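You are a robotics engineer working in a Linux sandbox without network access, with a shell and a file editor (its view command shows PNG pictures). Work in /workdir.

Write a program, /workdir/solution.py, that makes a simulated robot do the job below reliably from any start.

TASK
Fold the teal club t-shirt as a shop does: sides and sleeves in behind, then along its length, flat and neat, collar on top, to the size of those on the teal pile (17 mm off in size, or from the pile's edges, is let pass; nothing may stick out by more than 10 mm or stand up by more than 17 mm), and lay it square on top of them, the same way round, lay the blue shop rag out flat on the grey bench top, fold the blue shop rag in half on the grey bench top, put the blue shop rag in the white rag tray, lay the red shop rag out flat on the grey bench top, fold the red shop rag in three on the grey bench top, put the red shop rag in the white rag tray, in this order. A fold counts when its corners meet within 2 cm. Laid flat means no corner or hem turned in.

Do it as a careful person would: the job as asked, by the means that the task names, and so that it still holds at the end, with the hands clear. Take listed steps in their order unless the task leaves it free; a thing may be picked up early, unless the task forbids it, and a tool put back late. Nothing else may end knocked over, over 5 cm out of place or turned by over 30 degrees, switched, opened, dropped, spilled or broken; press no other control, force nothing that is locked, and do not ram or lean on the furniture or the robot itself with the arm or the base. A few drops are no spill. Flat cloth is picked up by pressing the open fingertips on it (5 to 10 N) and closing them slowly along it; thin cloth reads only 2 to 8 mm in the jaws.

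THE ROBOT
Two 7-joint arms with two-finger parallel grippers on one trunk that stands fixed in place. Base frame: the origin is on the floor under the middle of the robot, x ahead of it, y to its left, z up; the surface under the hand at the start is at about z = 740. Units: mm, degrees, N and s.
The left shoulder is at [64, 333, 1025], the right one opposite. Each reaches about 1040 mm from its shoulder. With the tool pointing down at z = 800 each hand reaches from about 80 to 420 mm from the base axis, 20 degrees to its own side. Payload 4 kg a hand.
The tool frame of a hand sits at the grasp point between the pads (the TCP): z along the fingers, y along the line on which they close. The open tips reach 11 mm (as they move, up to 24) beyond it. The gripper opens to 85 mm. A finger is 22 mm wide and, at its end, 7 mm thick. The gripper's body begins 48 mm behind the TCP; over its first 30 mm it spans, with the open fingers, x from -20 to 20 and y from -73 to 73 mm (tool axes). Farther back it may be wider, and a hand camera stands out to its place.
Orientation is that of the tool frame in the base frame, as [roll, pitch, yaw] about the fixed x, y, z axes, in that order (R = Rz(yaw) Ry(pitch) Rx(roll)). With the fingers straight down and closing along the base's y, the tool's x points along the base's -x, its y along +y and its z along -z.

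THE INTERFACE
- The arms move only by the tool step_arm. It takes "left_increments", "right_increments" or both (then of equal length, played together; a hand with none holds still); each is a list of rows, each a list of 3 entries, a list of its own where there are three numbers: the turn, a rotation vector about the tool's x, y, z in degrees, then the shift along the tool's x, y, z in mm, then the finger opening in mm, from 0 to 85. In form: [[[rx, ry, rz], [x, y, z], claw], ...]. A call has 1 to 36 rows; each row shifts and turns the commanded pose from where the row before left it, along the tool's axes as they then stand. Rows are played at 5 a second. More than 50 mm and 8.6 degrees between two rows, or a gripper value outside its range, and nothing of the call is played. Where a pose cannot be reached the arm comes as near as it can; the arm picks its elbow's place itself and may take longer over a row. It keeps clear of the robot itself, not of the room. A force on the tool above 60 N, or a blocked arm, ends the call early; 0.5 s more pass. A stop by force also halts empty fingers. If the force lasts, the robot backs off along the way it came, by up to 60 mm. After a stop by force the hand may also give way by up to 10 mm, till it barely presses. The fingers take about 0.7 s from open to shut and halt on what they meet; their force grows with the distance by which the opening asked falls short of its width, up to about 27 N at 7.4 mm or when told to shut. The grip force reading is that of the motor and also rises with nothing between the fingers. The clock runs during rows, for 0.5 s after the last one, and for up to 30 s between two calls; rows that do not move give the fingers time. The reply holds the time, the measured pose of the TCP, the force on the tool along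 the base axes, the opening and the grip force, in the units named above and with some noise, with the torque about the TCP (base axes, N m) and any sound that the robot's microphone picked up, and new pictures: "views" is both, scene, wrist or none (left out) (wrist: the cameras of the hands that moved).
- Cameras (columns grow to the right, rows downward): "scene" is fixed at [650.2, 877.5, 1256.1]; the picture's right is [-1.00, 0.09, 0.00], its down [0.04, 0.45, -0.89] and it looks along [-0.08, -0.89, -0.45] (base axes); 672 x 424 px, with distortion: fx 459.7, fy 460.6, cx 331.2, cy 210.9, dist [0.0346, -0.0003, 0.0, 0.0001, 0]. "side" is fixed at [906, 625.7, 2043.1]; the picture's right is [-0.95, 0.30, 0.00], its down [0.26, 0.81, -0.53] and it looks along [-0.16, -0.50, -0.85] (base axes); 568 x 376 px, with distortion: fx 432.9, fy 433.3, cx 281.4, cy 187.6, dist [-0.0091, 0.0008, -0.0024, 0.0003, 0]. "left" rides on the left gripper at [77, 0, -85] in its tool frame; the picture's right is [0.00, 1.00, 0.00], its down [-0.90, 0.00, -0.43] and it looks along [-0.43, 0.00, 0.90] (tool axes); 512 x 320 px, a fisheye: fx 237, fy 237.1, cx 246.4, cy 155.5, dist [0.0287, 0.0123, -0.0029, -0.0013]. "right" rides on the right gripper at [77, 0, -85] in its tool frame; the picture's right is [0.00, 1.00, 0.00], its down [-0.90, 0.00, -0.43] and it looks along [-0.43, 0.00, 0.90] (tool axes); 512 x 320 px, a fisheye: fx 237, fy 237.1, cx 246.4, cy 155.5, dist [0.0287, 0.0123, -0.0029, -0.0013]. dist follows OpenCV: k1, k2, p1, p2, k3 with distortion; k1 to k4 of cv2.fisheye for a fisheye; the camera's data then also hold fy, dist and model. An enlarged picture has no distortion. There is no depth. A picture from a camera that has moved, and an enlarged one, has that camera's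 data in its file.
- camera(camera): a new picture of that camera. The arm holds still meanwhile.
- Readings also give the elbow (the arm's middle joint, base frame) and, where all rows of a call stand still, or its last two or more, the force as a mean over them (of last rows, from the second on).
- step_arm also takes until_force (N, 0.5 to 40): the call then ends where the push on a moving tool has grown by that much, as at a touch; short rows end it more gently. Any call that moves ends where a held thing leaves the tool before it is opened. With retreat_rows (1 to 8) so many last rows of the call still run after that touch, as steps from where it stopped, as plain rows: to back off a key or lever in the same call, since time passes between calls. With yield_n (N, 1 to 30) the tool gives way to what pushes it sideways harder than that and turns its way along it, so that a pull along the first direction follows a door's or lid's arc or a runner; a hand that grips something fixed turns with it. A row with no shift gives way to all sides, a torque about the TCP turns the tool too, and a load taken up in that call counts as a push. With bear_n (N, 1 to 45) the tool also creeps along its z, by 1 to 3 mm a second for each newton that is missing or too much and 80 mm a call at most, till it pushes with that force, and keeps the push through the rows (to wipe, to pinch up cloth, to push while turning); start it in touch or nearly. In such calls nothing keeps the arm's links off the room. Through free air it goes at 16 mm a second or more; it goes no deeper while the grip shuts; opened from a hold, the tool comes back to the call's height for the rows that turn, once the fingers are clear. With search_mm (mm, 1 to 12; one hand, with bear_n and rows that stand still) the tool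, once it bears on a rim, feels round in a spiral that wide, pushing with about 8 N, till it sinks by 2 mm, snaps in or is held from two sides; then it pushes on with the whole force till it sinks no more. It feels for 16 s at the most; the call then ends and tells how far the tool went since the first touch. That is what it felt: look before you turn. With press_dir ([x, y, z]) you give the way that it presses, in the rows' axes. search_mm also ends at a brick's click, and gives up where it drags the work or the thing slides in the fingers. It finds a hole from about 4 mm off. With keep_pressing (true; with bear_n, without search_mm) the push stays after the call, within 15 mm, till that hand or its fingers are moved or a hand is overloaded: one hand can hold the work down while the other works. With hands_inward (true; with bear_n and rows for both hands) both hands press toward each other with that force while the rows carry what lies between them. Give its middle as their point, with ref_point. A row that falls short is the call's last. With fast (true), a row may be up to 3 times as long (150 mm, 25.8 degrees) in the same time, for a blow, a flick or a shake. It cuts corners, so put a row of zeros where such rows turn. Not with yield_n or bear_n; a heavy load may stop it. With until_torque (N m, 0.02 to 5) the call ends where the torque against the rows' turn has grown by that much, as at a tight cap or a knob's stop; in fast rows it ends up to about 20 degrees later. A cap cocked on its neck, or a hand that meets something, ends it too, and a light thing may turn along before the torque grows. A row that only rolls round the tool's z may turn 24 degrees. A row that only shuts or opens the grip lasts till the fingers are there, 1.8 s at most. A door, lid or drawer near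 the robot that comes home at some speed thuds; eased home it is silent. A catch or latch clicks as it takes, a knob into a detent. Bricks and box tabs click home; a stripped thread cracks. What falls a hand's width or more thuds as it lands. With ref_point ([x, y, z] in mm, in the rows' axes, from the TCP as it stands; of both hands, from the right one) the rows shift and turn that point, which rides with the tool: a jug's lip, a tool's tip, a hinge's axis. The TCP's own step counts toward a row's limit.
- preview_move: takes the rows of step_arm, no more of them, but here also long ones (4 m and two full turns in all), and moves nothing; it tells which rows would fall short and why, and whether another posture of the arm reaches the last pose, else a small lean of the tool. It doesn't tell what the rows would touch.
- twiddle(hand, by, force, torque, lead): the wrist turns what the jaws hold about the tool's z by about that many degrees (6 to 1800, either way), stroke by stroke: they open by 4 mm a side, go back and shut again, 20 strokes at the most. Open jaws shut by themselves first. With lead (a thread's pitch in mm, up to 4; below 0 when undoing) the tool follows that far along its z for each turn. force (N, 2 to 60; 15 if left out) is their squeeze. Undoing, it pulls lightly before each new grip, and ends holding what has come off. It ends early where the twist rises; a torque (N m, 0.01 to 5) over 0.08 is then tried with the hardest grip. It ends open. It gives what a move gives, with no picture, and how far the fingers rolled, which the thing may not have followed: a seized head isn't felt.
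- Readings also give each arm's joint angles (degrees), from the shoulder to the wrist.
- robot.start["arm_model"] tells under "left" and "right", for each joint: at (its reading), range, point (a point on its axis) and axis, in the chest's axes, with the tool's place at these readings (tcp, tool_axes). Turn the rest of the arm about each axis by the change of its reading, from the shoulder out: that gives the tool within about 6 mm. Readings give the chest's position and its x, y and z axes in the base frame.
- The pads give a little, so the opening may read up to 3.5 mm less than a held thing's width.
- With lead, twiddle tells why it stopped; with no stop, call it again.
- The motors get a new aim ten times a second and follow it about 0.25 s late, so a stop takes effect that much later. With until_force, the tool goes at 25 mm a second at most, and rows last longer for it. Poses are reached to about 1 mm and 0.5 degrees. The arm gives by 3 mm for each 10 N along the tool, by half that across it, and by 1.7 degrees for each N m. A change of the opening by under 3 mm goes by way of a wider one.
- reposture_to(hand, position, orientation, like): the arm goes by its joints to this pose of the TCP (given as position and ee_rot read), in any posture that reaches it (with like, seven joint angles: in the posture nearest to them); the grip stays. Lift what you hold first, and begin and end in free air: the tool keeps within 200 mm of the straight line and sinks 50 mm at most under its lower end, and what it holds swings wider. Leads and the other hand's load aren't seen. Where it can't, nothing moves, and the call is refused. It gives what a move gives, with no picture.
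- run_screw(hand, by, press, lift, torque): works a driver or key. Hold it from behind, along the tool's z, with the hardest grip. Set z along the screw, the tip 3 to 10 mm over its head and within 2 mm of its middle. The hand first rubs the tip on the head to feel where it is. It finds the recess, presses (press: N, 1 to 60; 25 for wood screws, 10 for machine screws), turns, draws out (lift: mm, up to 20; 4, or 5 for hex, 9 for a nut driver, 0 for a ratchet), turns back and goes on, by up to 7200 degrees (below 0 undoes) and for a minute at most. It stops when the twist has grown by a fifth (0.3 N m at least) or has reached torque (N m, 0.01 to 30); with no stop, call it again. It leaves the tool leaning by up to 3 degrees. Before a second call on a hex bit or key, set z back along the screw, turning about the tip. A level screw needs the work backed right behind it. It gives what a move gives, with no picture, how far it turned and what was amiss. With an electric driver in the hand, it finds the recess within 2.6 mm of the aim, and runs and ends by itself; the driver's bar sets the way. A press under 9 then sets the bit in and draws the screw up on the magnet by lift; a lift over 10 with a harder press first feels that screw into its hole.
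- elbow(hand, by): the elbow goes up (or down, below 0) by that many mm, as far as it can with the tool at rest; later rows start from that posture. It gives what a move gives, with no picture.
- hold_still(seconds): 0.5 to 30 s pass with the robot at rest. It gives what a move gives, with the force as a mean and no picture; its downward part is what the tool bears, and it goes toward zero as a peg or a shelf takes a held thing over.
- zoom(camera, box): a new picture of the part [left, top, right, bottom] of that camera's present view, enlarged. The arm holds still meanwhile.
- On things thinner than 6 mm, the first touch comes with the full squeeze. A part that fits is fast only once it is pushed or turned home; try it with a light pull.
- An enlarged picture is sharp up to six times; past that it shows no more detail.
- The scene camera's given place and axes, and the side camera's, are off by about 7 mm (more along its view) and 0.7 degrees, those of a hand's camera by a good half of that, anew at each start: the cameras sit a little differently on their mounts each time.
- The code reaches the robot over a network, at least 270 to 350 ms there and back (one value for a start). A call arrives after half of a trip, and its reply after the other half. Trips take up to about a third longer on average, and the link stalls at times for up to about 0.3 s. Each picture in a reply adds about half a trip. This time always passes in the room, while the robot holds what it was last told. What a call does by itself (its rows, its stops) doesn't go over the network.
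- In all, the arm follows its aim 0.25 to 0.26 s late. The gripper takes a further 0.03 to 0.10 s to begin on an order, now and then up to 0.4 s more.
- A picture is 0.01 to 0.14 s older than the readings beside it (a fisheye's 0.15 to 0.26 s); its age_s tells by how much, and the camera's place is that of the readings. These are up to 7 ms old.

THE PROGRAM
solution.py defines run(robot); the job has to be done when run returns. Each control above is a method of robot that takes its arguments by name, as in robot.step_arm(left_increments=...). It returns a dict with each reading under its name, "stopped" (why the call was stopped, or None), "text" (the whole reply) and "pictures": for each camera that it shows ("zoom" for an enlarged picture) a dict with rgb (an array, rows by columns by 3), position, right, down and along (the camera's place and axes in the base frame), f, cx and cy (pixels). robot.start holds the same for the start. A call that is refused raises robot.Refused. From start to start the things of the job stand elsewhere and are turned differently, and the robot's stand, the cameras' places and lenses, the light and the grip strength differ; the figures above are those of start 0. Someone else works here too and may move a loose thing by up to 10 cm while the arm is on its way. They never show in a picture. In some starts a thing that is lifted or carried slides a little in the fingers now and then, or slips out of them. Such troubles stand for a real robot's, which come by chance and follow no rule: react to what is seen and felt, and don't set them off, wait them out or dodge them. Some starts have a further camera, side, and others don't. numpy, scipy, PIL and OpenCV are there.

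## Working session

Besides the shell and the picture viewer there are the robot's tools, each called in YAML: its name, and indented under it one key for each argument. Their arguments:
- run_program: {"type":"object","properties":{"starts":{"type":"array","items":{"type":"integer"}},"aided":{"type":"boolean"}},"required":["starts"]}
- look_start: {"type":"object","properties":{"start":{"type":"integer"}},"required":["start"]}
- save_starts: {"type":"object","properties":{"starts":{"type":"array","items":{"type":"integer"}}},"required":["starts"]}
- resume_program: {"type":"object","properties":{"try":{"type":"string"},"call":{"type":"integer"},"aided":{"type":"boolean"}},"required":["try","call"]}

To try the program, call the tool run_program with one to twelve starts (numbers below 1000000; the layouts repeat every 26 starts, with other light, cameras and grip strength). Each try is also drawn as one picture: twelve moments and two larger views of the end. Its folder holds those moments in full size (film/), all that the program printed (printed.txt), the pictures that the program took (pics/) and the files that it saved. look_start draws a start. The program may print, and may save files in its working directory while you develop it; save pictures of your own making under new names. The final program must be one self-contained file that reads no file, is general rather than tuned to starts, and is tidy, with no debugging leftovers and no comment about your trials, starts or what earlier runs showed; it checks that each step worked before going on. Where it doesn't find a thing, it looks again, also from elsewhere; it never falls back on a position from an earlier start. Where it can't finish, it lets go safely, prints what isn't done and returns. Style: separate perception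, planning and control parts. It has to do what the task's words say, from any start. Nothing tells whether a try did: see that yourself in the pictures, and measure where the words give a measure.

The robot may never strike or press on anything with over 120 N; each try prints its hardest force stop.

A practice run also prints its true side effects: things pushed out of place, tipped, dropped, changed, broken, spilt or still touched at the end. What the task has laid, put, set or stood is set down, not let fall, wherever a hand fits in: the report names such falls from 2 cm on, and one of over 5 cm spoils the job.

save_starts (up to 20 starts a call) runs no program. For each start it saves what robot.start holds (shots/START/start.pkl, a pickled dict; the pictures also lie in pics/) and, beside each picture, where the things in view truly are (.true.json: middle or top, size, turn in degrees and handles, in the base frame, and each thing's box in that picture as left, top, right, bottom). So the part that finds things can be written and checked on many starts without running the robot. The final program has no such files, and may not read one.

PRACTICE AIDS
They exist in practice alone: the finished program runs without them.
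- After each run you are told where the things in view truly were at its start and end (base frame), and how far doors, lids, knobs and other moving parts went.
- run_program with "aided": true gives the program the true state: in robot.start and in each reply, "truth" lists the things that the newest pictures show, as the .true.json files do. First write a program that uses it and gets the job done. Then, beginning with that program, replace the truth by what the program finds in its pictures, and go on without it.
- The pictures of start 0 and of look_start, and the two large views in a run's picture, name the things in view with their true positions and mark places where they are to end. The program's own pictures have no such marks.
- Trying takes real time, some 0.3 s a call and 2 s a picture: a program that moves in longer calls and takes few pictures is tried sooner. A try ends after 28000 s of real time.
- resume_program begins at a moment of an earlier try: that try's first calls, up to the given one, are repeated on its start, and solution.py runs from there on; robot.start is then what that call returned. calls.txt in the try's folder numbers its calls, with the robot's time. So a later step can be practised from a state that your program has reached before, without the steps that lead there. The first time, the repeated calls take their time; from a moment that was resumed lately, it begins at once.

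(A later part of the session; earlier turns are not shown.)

run_program:
  starts: [0,1,3,5,7,8,9,11,14,15,16,19]
  aided: true

```text
start 0: the program ran to its end; ended at 64 s after 35 calls; force stops 0; side effects: none; picture: runs/008_start0/film.png
truly, at the start (base frame, mm): teal club t-shirt middle [408.0, 25.0, 772.0], its own corners (two of the hem, then the upper outer ends) [[396.0, 103.0, 741.0], [411.0, 32.0, 741.0], [314.0, -33.0, 741.0], [479.0, 86.0, 741.0]], the middle of its top edge [393.0, -61.0, 745.0], 21% lying open; blue shop rag middle [627.0, 401.0, 756.0], its own corners [[677.0, 325.0, 741.0], [665.0, 438.0, 741.0], [523.0, 416.0, 741.0], [551.0, 303.0, 741.0]], 31% lying open; grey bench top top [610.0, -10.0, 740.0], turned -90.0 degrees; white rag tray top [341.0, -432.0, 744.0], turned -89.0 degrees; red shop rag middle [587.0, -444.0, 761.0], its own corners [[574.0, -444.0, 741.0], [520.0, -406.0, 761.0], [517.0, -448.0, 768.0], [705.0, -503.0, 752.0]], 22% lying open; white rag tray middle [341.0, -432.0, 754.0], turned -89.0 degrees
truly, at the end (base frame, mm): teal club t-shirt middle [408.0, 25.0, 772.0], its own corners (two of the hem, then the upper outer ends) [[396.0, 103.0, 741.0], [411.0, 32.0, 741.0], [314.0, -33.0, 741.0], [479.0, 86.0, 741.0]], the middle of its top edge [393.0, -61.0, 745.0], 21% lying open; blue shop rag middle [627.0, 401.0, 756.0], its own corners [[677.0, 325.0, 741.0], [665.0, 438.0, 741.0], [523.0, 416.0, 741.0], [551.0, 303.0, 741.0]], 31% lying open; grey bench top top [610.0, -10.0, 740.0], turned -90.0 degrees; white rag tray top [341.0, -432.0, 744.0], turned -89.0 degrees; red shop rag middle [587.0, -444.0, 761.0], its own corners [[574.0, -444.0, 741.0],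 [520.0, -406.0, 761.0], [517.0, -448.0, 768.0], [705.0, -503.0, 752.0]], 22% lying open; folded club t-shirt middle [369.0, 433.0, 771.0], turned -77.0 degrees; folded club t-shirt middle [380.0, 445.0, 750.0], turned -80.0 degrees; white rag tray middle [341.0, -432.0, 754.0], turned -89.0 degrees

start 1: the program ran to its end; ended at 70 s after 36 calls; force stops 0; side effects: none; picture: runs/008_start1/film.png
truly, at the start (base frame, mm): teal club t-shirt middle [425.0, 122.0, 772.0], its own corners (two of the hem, then the upper outer ends) [[420.0, 201.0, 741.0], [429.0, 129.0, 741.0], [327.0, 72.0, 741.0], [502.0, 178.0, 741.0]], the middle of its top edge [403.0, 38.0, 745.0], 20% lying open; blue shop rag middle [637.0, 501.0, 773.0], its own corners [[694.0, 435.0, 766.0], [668.0, 539.0, 741.0], [542.0, 518.0, 782.0], [592.0, 403.0, 742.0]], 32% lying open; grey bench top top [610.0, 90.0, 740.0], turned -90.0 degrees; white rag tray top [335.0, -296.0, 744.0], turned -86.0 degrees; red shop rag middle [587.0, -344.0, 761.0], its own corners [[575.0, -344.0, 741.0], [520.0, -306.0, 761.0], [517.0, -348.0, 768.0], [706.0, -402.0, 752.0]], 22% lying open; white rag tray middle [335.0, -296.0, 754.0], turned -86.0 degrees
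truly, at the end (base frame, mm): teal club t-shirt middle [425.0, 122.0, 772.0], its own corners (two of the hem, then the upper outer ends) [[420.0, 201.0, 741.0], [429.0, 129.0, 741.0], [327.0, 72.0, 741.0], [502.0, 178.0, 741.0]], the middle of its top edge [403.0, 38.0, 745.0], 20% lying open; blue shop rag middle [637.0, 501.0, 773.0], its own corners [[694.0, 435.0, 766.0], [668.0, 539.0, 741.0], [542.0, 518.0, 782.0], [592.0, 403.0, 742.0]], 32% lying open; grey bench top top [610.0, 90.0, 740.0], turned -90.0 degrees; white rag tray top [335.0, -296.0, 744.0], turned -86.0 degrees; red shop rag middle [587.0, -344.0, 761.0], its own corners [[575.0, -344.0, 741.0], [520.0, -306.0, 761.0], [517.0, -348.0, 768.0], [706.0, -402.0, 752.0]], 22% lying open; white rag tray middle [335.0, -296.0, 754.0], turned -86.0 degrees; folded club t-shirt middle [505.0, 532.0, 771.0], turned -82.0 degrees; folded club t-shirt middle [517.0, 541.0, 750.0], turned -85.0 degrees

start 3: the program ran to its end; ended at 65 s after 35 calls; force stops 0; side effects: none; picture: runs/008_start3/film.png
truly, at the start (base frame, mm): teal club t-shirt middle [436.0, 49.0, 772.0], its own corners (two of the hem, then the upper outer ends) [[433.0, 128.0, 741.0], [440.0, 56.0, 741.0], [337.0, 1.0, 741.0], [514.0, 102.0, 741.0]], the middle of its top edge [412.0, -35.0, 745.0], 20% lying open; blue shop rag middle [634.0, 394.0, 762.0], its own corners [[681.0, 325.0, 743.0], [665.0, 438.0, 741.0], [538.0, 431.0, 794.0], [563.0, 297.0, 741.0]], 27% lying open; grey bench top top [610.0, -10.0, 740.0], turned -90.0 degrees; white rag tray top [334.0, -434.0, 744.0], turned -95.0 degrees; red shop rag middle [587.0, -444.0, 761.0], its own corners [[574.0, -444.0, 741.0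], [520.0, -406.0, 761.0], [517.0, -448.0, 768.0], [705.0, -503.0, 752.0]], 22% lying open; white rag tray middle [334.0, -434.0, 754.0], turned -95.0 degrees
truly, at the end (base frame, mm): teal club t-shirt middle [436.0, 49.0, 772.0], its own corners (two of the hem, then the upper outer ends) [[433.0, 128.0, 741.0], [440.0, 56.0, 741.0], [337.0, 1.0, 741.0], [514.0, 102.0, 741.0]], the middle of its top edge [412.0, -35.0, 745.0], 20% lying open; blue shop rag middle [634.0, 394.0, 762.0], its own corners [[681.0, 325.0, 743.0], [665.0, 438.0, 741.0], [538.0, 431.0, 794.0], [563.0, 297.0, 741.0]], 27% lying open; grey bench top top [610.0, -10.0, 740.0], turned -90.0 degrees; white rag tray top [334.0, -434.0, 744.0], turned -95.0 degrees; red shop rag middle [587.0, -444.0, 761.0], its own corners [[574.0, -444.0, 741.0], [520.0, -406.0, 761.0], [517.0, -448.0, 768.0], [705.0, -503.0, 752.0]], 22% lying open; folded club t-shirt middle [452.0, 399.0, 771.0], turned -98.0 degrees; folded club t-shirt middle [462.0, 396.0, 750.0], turned -101.0 degrees; white rag tray middle [334.0, -434.0, 754.0], turned -95.0 degrees

start 5: the program ran to its end; ended at 77 s after 38 calls; force stops 0; side effects: none; picture: runs/008_start5/film.png
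truly, at the start (base frame, mm): teal club t-shirt middle [407.0, 43.0, 772.0], its own corners (two of the hem, then the upper outer ends) [[400.0, 122.0, 741.0], [411.0, 50.0, 741.0], [310.0, -9.0, 741.0], [483.0, 100.0, 741.0]], the middle of its top edge [387.0, -41.0, 745.0], 21% lying open; blue shop rag middle [629.0, 398.0, 758.0], its own corners [[679.0, 325.0, 741.0], [665.0, 438.0, 741.0], [529.0, 420.0, 758.0], [556.0, 297.0, 741.0]], 29% lying open; grey bench top top [610.0, -10.0, 740.0], turned -90.0 degrees; white rag tray top [321.0, -431.0, 744.0], turned -89.0 degrees; red shop rag middle [587.0, -444.0, 761.0], its own corners [[574.0, -444.0, 741.0], [520.0, -406.0, 761.0], [517.0, -448.0, 768.0], [705.0, -503.0, 752.0]], 22% lying open; white rag tray middle [321.0, -431.0, 754.0], turned -89.0 degrees
truly, at the end (base frame, mm): teal club t-shirt middle [407.0, 43.0, 772.0], its own corners (two of the hem, then the upper outer ends) [[400.0, 122.0, 741.0], [411.0, 50.0, 741.0], [310.0, -9.0, 741.0], [483.0, 100.0, 741.0]], the middle of its top edge [387.0, -41.0, 745.0], 21% lying open; blue shop rag middle [629.0, 398.0, 758.0], its own corners [[679.0, 325.0, 741.0], [665.0, 438.0, 741.0], [529.0, 420.0, 758.0], [556.0, 297.0, 741.0]], 29% lying open; grey bench top top [610.0, -10.0, 740.0], turned -90.0 degrees; white rag tray top [321.0, -431.0, 744.0], turned -89.0 degrees; red shop rag middle [587.0, -444.0, 761.0], its own corners [[574.0, -444.0, 741.0], [520.0, -406.0, 761.0], [517.0, -448.0, 768.0], [705.0, -503.0, 752.0]], 22% lying open; folded club t-shirt middle [407.0, 396.0, 771.0], turned -95.0 degrees; folded club t-shirt middle [417.0, 394.0, 750.0], turned -98.0 degrees; white rag tray middle [321.0, -431.0, 754.0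], turned -89.0 degrees

start 7: the program ran to its end; ended at 65 s after 35 calls; force stops 0; side effects: none; picture: runs/008_start7/film.png
truly, at the start (base frame, mm): teal club t-shirt middle [444.0, 90.0, 772.0], its own corners (two of the hem, then the upper outer ends) [[439.0, 169.0, 741.0], [448.0, 97.0, 741.0], [346.0, 40.0, 741.0], [521.0, 146.0, 741.0]], the middle of its top edge [423.0, 6.0, 745.0], 20% lying open; blue shop rag middle [627.0, 451.0, 756.0], its own corners [[677.0, 375.0, 741.0], [665.0, 488.0, 741.0], [523.0, 466.0, 741.0], [551.0, 353.0, 741.0]], 31% lying open; grey bench top top [610.0, 40.0, 740.0], turned -90.0 degrees; white rag tray top [320.0, -361.0, 744.0], turned -90.0 degrees; red shop rag middle [587.0, -394.0, 761.0], its own corners [[574.0, -394.0, 741.0], [520.0, -356.0, 761.0], [517.0, -398.0, 768.0], [705.0, -453.0, 752.0]], 22% lying open; white rag tray middle [320.0, -361.0, 754.0], turned -90.0 degrees
truly, at the end (base frame, mm): teal club t-shirt middle [444.0, 90.0, 772.0], its own corners (two of the hem, then the upper outer ends) [[439.0, 169.0, 741.0], [448.0, 97.0, 741.0], [346.0, 40.0, 741.0], [521.0, 146.0, 741.0]], the middle of its top edge [423.0, 6.0, 745.0], 20% lying open; blue shop rag middle [627.0, 451.0, 756.0], its own corners [[677.0, 375.0, 741.0], [665.0, 488.0, 741.0], [523.0, 466.0, 741.0], [551.0, 353.0, 741.0]], 31% lying open; grey bench top top [610.0, 40.0, 740.0], turned -90.0 degrees; white rag tray top [320.0, -361.0, 744.0], turned -90.0 degrees; red shop rag middle [587.0, -394.0, 761.0], its own corners [[574.0, -394.0, 741.0], [520.0, -356.0, 761.0], [517.0, -398.0, 768.0], [705.0, -453.0, 752.0]], 22% lying open; folded club t-shirt middle [379.0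, 468.0, 771.0], turned -62.0 degrees; folded club t-shirt middle [385.0, 473.0, 750.0], turned -65.0 degrees; white rag tray middle [320.0, -361.0, 754.0], turned -90.0 degrees

start 8: the program ran to its end; ended at 75 s after 38 calls; force stops 0; side effects: none; picture: runs/008_start8/film.png
truly, at the start (base frame, mm): teal club t-shirt middle [430.0, 137.0, 772.0], its own corners (two of the hem, then the upper outer ends) [[428.0, 216.0, 741.0], [434.0, 144.0, 741.0], [330.0, 91.0, 741.0], [509.0, 189.0, 741.0]], the middle of its top edge [405.0, 54.0, 745.0], 21% lying open; blue shop rag middle [636.0, 497.0, 765.0], its own corners [[679.0, 426.0, 741.0], [665.0, 538.0, 741.0], [529.0, 528.0, 786.0], [575.0, 391.0, 750.0]], 27% lying open; grey bench top top [610.0, 90.0, 740.0], turned -90.0 degrees; white rag tray top [328.0, -214.0, 744.0], turned 87.0 degrees; red shop rag middle [587.0, -344.0, 761.0], its own corners [[575.0, -344.0, 741.0], [520.0, -306.0, 761.0], [517.0, -348.0, 768.0], [706.0, -402.0, 752.0]], 22% lying open; white rag tray middle [328.0, -214.0, 754.0], turned 87.0 degrees
truly, at the end (base frame, mm): teal club t-shirt middle [430.0, 137.0, 772.0], its own corners (two of the hem, then the upper outer ends) [[428.0, 216.0, 741.0], [434.0, 144.0, 741.0], [330.0, 91.0, 741.0], [509.0, 189.0, 741.0]], the middle of its top edge [405.0, 54.0, 745.0], 21% lying open; blue shop rag middle [636.0, 497.0, 765.0], its own corners [[679.0, 426.0, 741.0], [665.0, 538.0, 741.0], [529.0, 528.0, 786.0], [575.0, 391.0, 750.0]], 27% lying open; grey bench top top [610.0, 90.0, 740.0], turned -90.0 degrees; white rag tray top [328.0, -214.0, 744.0], turned 87.0 degrees; red shop rag middle [587.0, -344.0, 761.0], its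 own corners [[575.0, -344.0, 741.0], [520.0, -306.0, 761.0], [517.0, -348.0, 768.0], [706.0, -402.0, 752.0]], 22% lying open; folded club t-shirt middle [465.0, 477.0, 771.0], turned -90.0 degrees; folded club t-shirt middle [476.0, 479.0, 750.0], turned -93.0 degrees; white rag tray middle [328.0, -214.0, 754.0], turned 87.0 degrees

start 9: the program ran to its end; ended at 70 s after 36 calls; force stops 0; side effects: none; picture: runs/008_start9/film.png
truly, at the start (base frame, mm): teal club t-shirt middle [431.0, 111.0, 772.0], its own corners (two of the hem, then the upper outer ends) [[419.0, 189.0, 741.0], [434.0, 118.0, 741.0], [336.0, 54.0, 741.0], [503.0, 172.0, 741.0]], the middle of its top edge [415.0, 26.0, 745.0], 21% lying open; blue shop rag middle [627.0, 501.0, 756.0], its own corners [[677.0, 425.0, 741.0], [665.0, 538.0, 741.0], [523.0, 516.0, 741.0], [551.0, 403.0, 741.0]], 31% lying open; grey bench top top [610.0, 90.0, 740.0], turned -90.0 degrees; white rag tray top [327.0, -319.0, 744.0], turned -90.0 degrees; red shop rag middle [587.0, -344.0, 761.0], its own corners [[575.0, -344.0, 741.0], [520.0, -306.0, 761.0], [517.0, -348.0, 768.0], [706.0, -402.0, 752.0]], 22% lying open; white rag tray middle [327.0, -319.0, 754.0], turned -90.0 degrees
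truly, at the end (base frame, mm): teal club t-shirt middle [431.0, 111.0, 772.0], its own corners (two of the hem, then the upper outer ends) [[419.0, 189.0, 741.0], [434.0, 118.0, 741.0], [336.0, 54.0, 741.0], [503.0, 172.0, 741.0]], the middle of its top edge [415.0, 26.0, 745.0], 21% lying open; blue shop rag middle [627.0, 501.0, 756.0], its own corners [[677.0, 425.0, 741.0], [665.0, 538.0, 741.0], [523.0, 516.0, 741.0], [551.0, 403.0, 741.0]], 31% lying open; grey bench top top [610.0, 90.0, 740.0], turned -90.0 degrees; white rag tray top [327.0, -319.0, 744.0], turned -90.0 degrees; red shop rag middle [587.0, -344.0, 761.0], its own corners [[575.0, -344.0, 741.0], [520.0, -306.0, 761.0], [517.0, -348.0, 768.0], [706.0, -402.0, 752.0]], 22% lying open; folded club t-shirt middle [390.0, 484.0, 771.0], turned -85.0 degrees; white rag tray middle [327.0, -319.0, 754.0], turned -90.0 degrees; folded club t-shirt middle [402.0, 491.0, 750.0], turned -88.0 degrees

start 11: the program ran to its end; ended at 76 s after 38 calls; force stops 0; side effects: none; picture: runs/008_start11/film.png
truly, at the start (base frame, mm): teal club t-shirt middle [435.0, 107.0, 772.0], its own corners (two of the hem, then the upper outer ends) [[425.0, 185.0, 741.0], [438.0, 114.0, 741.0], [339.0, 51.0, 741.0], [508.0, 167.0, 741.0]], the middle of its top edge [418.0, 22.0, 745.0], 20% lying open; blue shop rag middle [630.0, 498.0, 758.0], its own corners [[680.0, 426.0, 741.0], [665.0, 538.0, 741.0], [529.0, 522.0, 776.0], [560.0, 395.0, 741.0]], 30% lying open; grey bench top top [610.0, 90.0, 740.0], turned -90.0 degrees; white rag tray top [333.0, -304.0, 744.0], turned -87.0 degrees; red shop rag middle [587.0, -344.0, 761.0], its own corners [[575.0, -344.0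, 741.0], [520.0, -306.0, 761.0], [517.0, -348.0, 768.0], [706.0, -402.0, 752.0]], 22% lying open; white rag tray middle [333.0, -304.0, 754.0], turned -87.0 degrees
truly, at the end (base frame, mm): teal club t-shirt middle [435.0, 107.0, 772.0], its own corners (two of the hem, then the upper outer ends) [[425.0, 185.0, 741.0], [438.0, 114.0, 741.0], [339.0, 51.0, 741.0], [508.0, 167.0, 741.0]], the middle of its top edge [418.0, 22.0, 745.0], 20% lying open; blue shop rag middle [630.0, 498.0, 758.0], its own corners [[680.0, 426.0, 741.0], [665.0, 538.0, 741.0], [529.0, 522.0, 776.0], [560.0, 395.0, 741.0]], 30% lying open; grey bench top top [610.0, 90.0, 740.0], turned -90.0 degrees; white rag tray top [333.0, -304.0, 744.0], turned -87.0 degrees; red shop rag middle [587.0, -344.0, 761.0], its own corners [[575.0, -344.0, 741.0], [520.0, -306.0, 761.0], [517.0, -348.0, 768.0], [706.0, -402.0, 752.0]], 22% lying open; folded club t-shirt middle [406.0, 486.0, 771.0], turned -119.0 degrees; folded club t-shirt middle [415.0, 489.0, 750.0], turned -122.0 degrees; white rag tray middle [333.0, -304.0, 754.0], turned -87.0 degrees

start 14: the program ran to its end; ended at 77 s after 38 calls; force stops 0; side effects: none; picture: runs/008_start14/film.png
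truly, at the start (base frame, mm): teal club t-shirt middle [459.0, 107.0, 772.0], its own corners (two of the hem, then the upper outer ends) [[455.0, 186.0, 741.0], [463.0, 114.0, 741.0], [361.0, 58.0, 741.0], [536.0, 162.0, 741.0]], the middle of its top edge [437.0, 23.0, 745.0], 21% lying open; blue shop rag middle [632.0, 497.0, 758.0], its own corners [[680.0, 425.0, 742.0], [664.0, 538.0, 741.0], [535.0, 525.0, 776.0], [551.0, 403.0, 741.0]], 29% lying open; grey bench top top [610.0, 90.0, 740.0], turned -90.0 degrees; white rag tray top [413.0, -166.0, 744.0], turned 15.0 degrees; red shop rag middle [587.0, -344.0, 761.0], its own corners [[575.0, -344.0, 741.0], [520.0, -306.0, 761.0], [517.0, -348.0, 768.0], [706.0, -402.0, 752.0]], 22% lying open; white rag tray middle [413.0, -166.0, 754.0], turned 15.0 degrees
truly, at the end (base frame, mm): teal club t-shirt middle [459.0, 107.0, 772.0], its own corners (two of the hem, then the upper outer ends) [[455.0, 186.0, 741.0], [463.0, 114.0, 741.0], [361.0, 58.0, 741.0], [536.0, 162.0, 741.0]], the middle of its top edge [437.0, 23.0, 745.0], 21% lying open; blue shop rag middle [632.0, 497.0, 758.0], its own corners [[680.0, 425.0, 742.0], [664.0, 538.0, 741.0], [535.0, 525.0, 776.0], [551.0, 403.0, 741.0]], 29% lying open; grey bench top top [610.0, 90.0, 740.0], turned -90.0 degrees; white rag tray top [413.0, -166.0, 744.0], turned 15.0 degrees; red shop rag middle [587.0, -344.0, 761.0], its own corners [[575.0, -344.0, 741.0], [520.0, -306.0, 761.0], [517.0, -348.0, 768.0], [706.0, -402.0, 752.0]], 22% lying open; folded club t-shirt middle [421.0, 488.0, 771.0], turned -90.0 degrees; folded club t-shirt middle [431.0, 491.0, 750.0], turned -92.0 degrees; white rag tray middle [413.0, -166.0, 754.0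], turned 15.0 degrees

start 15: the program ran to its end; ended at 78 s after 38 calls; force stops 0; side effects: none; picture: runs/008_start15/film.png
truly, at the start (base frame, mm): teal club t-shirt middle [393.0, 112.0, 772.0], its own corners (two of the hem, then the upper outer ends) [[373.0, 189.0, 741.0], [395.0, 119.0, 741.0], [306.0, 44.0, 741.0], [457.0, 181.0, 741.0]], the middle of its top edge [387.0, 25.0, 745.0], 20% lying open; blue shop rag middle [639.0, 495.0, 767.0], its own corners [[680.0, 426.0, 743.0], [665.0, 538.0, 741.0], [528.0, 517.0, 782.0], [576.0, 401.0, 743.0]], 26% lying open; grey bench top top [610.0, 90.0, 740.0], turned -90.0 degrees; white rag tray top [343.0, -280.0, 744.0], turned -90.0 degrees; red shop rag middle [587.0, -344.0, 761.0], its own corners [[575.0, -344.0, 741.0], [520.0, -306.0, 761.0], [517.0, -348.0, 768.0], [706.0, -402.0, 752.0]], 22% lying open; white rag tray middle [343.0, -280.0, 754.0], turned -90.0 degrees
truly, at the end (base frame, mm): teal club t-shirt middle [393.0, 112.0, 772.0], its own corners (two of the hem, then the upper outer ends) [[373.0, 189.0, 741.0], [395.0, 119.0, 741.0], [306.0, 44.0, 741.0], [457.0, 181.0, 741.0]], the middle of its top edge [387.0, 25.0, 745.0], 20% lying open; blue shop rag middle [639.0, 495.0, 767.0], its own corners [[680.0, 426.0, 743.0], [665.0, 538.0, 741.0], [528.0, 517.0, 782.0], [576.0, 401.0, 743.0]], 26% lying open; grey bench top top [610.0, 90.0, 740.0], turned -90.0 degrees; white rag tray top [343.0, -280.0, 744.0], turned -90.0 degrees; red shop rag middle [587.0, -344.0, 761.0], its own corners [[575.0, -344.0, 741.0], [520.0, -306.0, 761.0], [517.0, -348.0, 768.0], [706.0, -402.0, 752.0]], 22% lying open; white rag tray middle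 [343.0, -280.0, 754.0], turned -90.0 degrees; folded club t-shirt middle [498.0, 536.0, 771.0], turned -94.0 degrees; folded club t-shirt middle [508.0, 535.0, 750.0], turned -97.0 degrees

start 16: the program ran to its end; ended at 71 s after 36 calls; force stops 0; side effects: none; picture: runs/008_start16/film.png
truly, at the start (base frame, mm): teal club t-shirt middle [455.0, 164.0, 772.0], its own corners (two of the hem, then the upper outer ends) [[451.0, 243.0, 741.0], [459.0, 171.0, 741.0], [356.0, 116.0, 741.0], [533.0, 218.0, 741.0]], the middle of its top edge [432.0, 81.0, 745.0], 21% lying open; blue shop rag middle [636.0, 496.0, 764.0], its own corners [[682.0, 425.0, 744.0], [665.0, 538.0, 741.0], [531.0, 529.0, 785.0], [605.0, 402.0, 753.0]], 27% lying open; grey bench top top [610.0, 90.0, 740.0], turned -90.0 degrees; white rag tray top [334.0, -330.0, 744.0], turned -84.0 degrees; red shop rag middle [587.0, -344.0, 761.0], its own corners [[575.0, -344.0, 741.0], [520.0, -306.0, 761.0], [517.0, -348.0, 768.0], [706.0, -402.0, 752.0]], 22% lying open; white rag tray middle [334.0, -330.0, 754.0], turned -84.0 degrees
truly, at the end (base frame, mm): teal club t-shirt middle [455.0, 164.0, 772.0], its own corners (two of the hem, then the upper outer ends) [[451.0, 243.0, 741.0], [459.0, 171.0, 741.0], [356.0, 116.0, 741.0], [533.0, 218.0, 741.0]], the middle of its top edge [432.0, 81.0, 745.0], 21% lying open; blue shop rag middle [636.0, 496.0, 764.0], its own corners [[682.0, 425.0, 744.0], [665.0, 538.0, 741.0], [531.0, 529.0, 785.0], [605.0, 402.0, 753.0]], 27% lying open; grey bench top top [610.0, 90.0, 740.0], turned -90.0 degrees; white rag tray top [334.0, -330.0, 744.0], turned -84.0 degrees; red shop rag middle [587.0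, -344.0, 761.0], its own corners [[575.0, -344.0, 741.0], [520.0, -306.0, 761.0], [517.0, -348.0, 768.0], [706.0, -402.0, 752.0]], 22% lying open; folded club t-shirt middle [464.0, 480.0, 771.0], turned -77.0 degrees; white rag tray middle [334.0, -330.0, 754.0], turned -84.0 degrees; folded club t-shirt middle [474.0, 492.0, 750.0], turned -80.0 degrees

start 19: the program ran to its end; ended at 76 s after 38 calls; force stops 0; side effects: none; picture: runs/008_start19/film.png
truly, at the start (base frame, mm): teal club t-shirt middle [409.0, 120.0, 772.0], its own corners (two of the hem, then the upper outer ends) [[398.0, 198.0, 741.0], [412.0, 127.0, 741.0], [314.0, 63.0, 741.0], [481.0, 180.0, 741.0]], the middle of its top edge [392.0, 34.0, 745.0], 21% lying open; blue shop rag middle [630.0, 498.0, 758.0], its own corners [[679.0, 425.0, 742.0], [665.0, 538.0, 741.0], [531.0, 528.0, 759.0], [562.0, 396.0, 741.0]], 29% lying open; grey bench top top [610.0, 90.0, 740.0], turned -90.0 degrees; white rag tray top [340.0, -200.0, 744.0], turned -91.0 degrees; red shop rag middle [587.0, -344.0, 761.0], its own corners [[574.0, -344.0, 741.0], [520.0, -306.0, 761.0], [517.0, -348.0, 768.0], [705.0, -403.0, 752.0]], 22% lying open; white rag tray middle [340.0, -200.0, 754.0], turned -91.0 degrees
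truly, at the end (base frame, mm): teal club t-shirt middle [409.0, 120.0, 772.0], its own corners (two of the hem, then the upper outer ends) [[398.0, 198.0, 741.0], [412.0, 127.0, 741.0], [314.0, 63.0, 741.0], [481.0, 180.0, 741.0]], the middle of its top edge [392.0, 34.0, 745.0], 21% lying open; blue shop rag middle [630.0, 498.0, 758.0], its own corners [[679.0, 425.0, 742.0], [665.0, 538.0, 741.0], [531.0, 528.0, 759.0], [562.0, 396.0, 741.0]], 29% lying open; grey bench top top [610.0, 90.0, 740.0], turned -90.0 degrees; white rag tray top [340.0, -200.0, 744.0], turned -91.0 degrees; red shop rag middle [587.0, -344.0, 761.0], its own corners [[574.0, -344.0, 741.0], [520.0, -306.0, 761.0], [517.0, -348.0, 768.0], [705.0, -403.0, 752.0]], 22% lying open; folded club t-shirt middle [406.0, 483.0, 771.0], turned -107.0 degrees; folded club t-shirt middle [416.0, 484.0, 750.0], turned -109.0 degrees; white rag tray middle [340.0, -200.0, 754.0], turned -91.0 degrees
```

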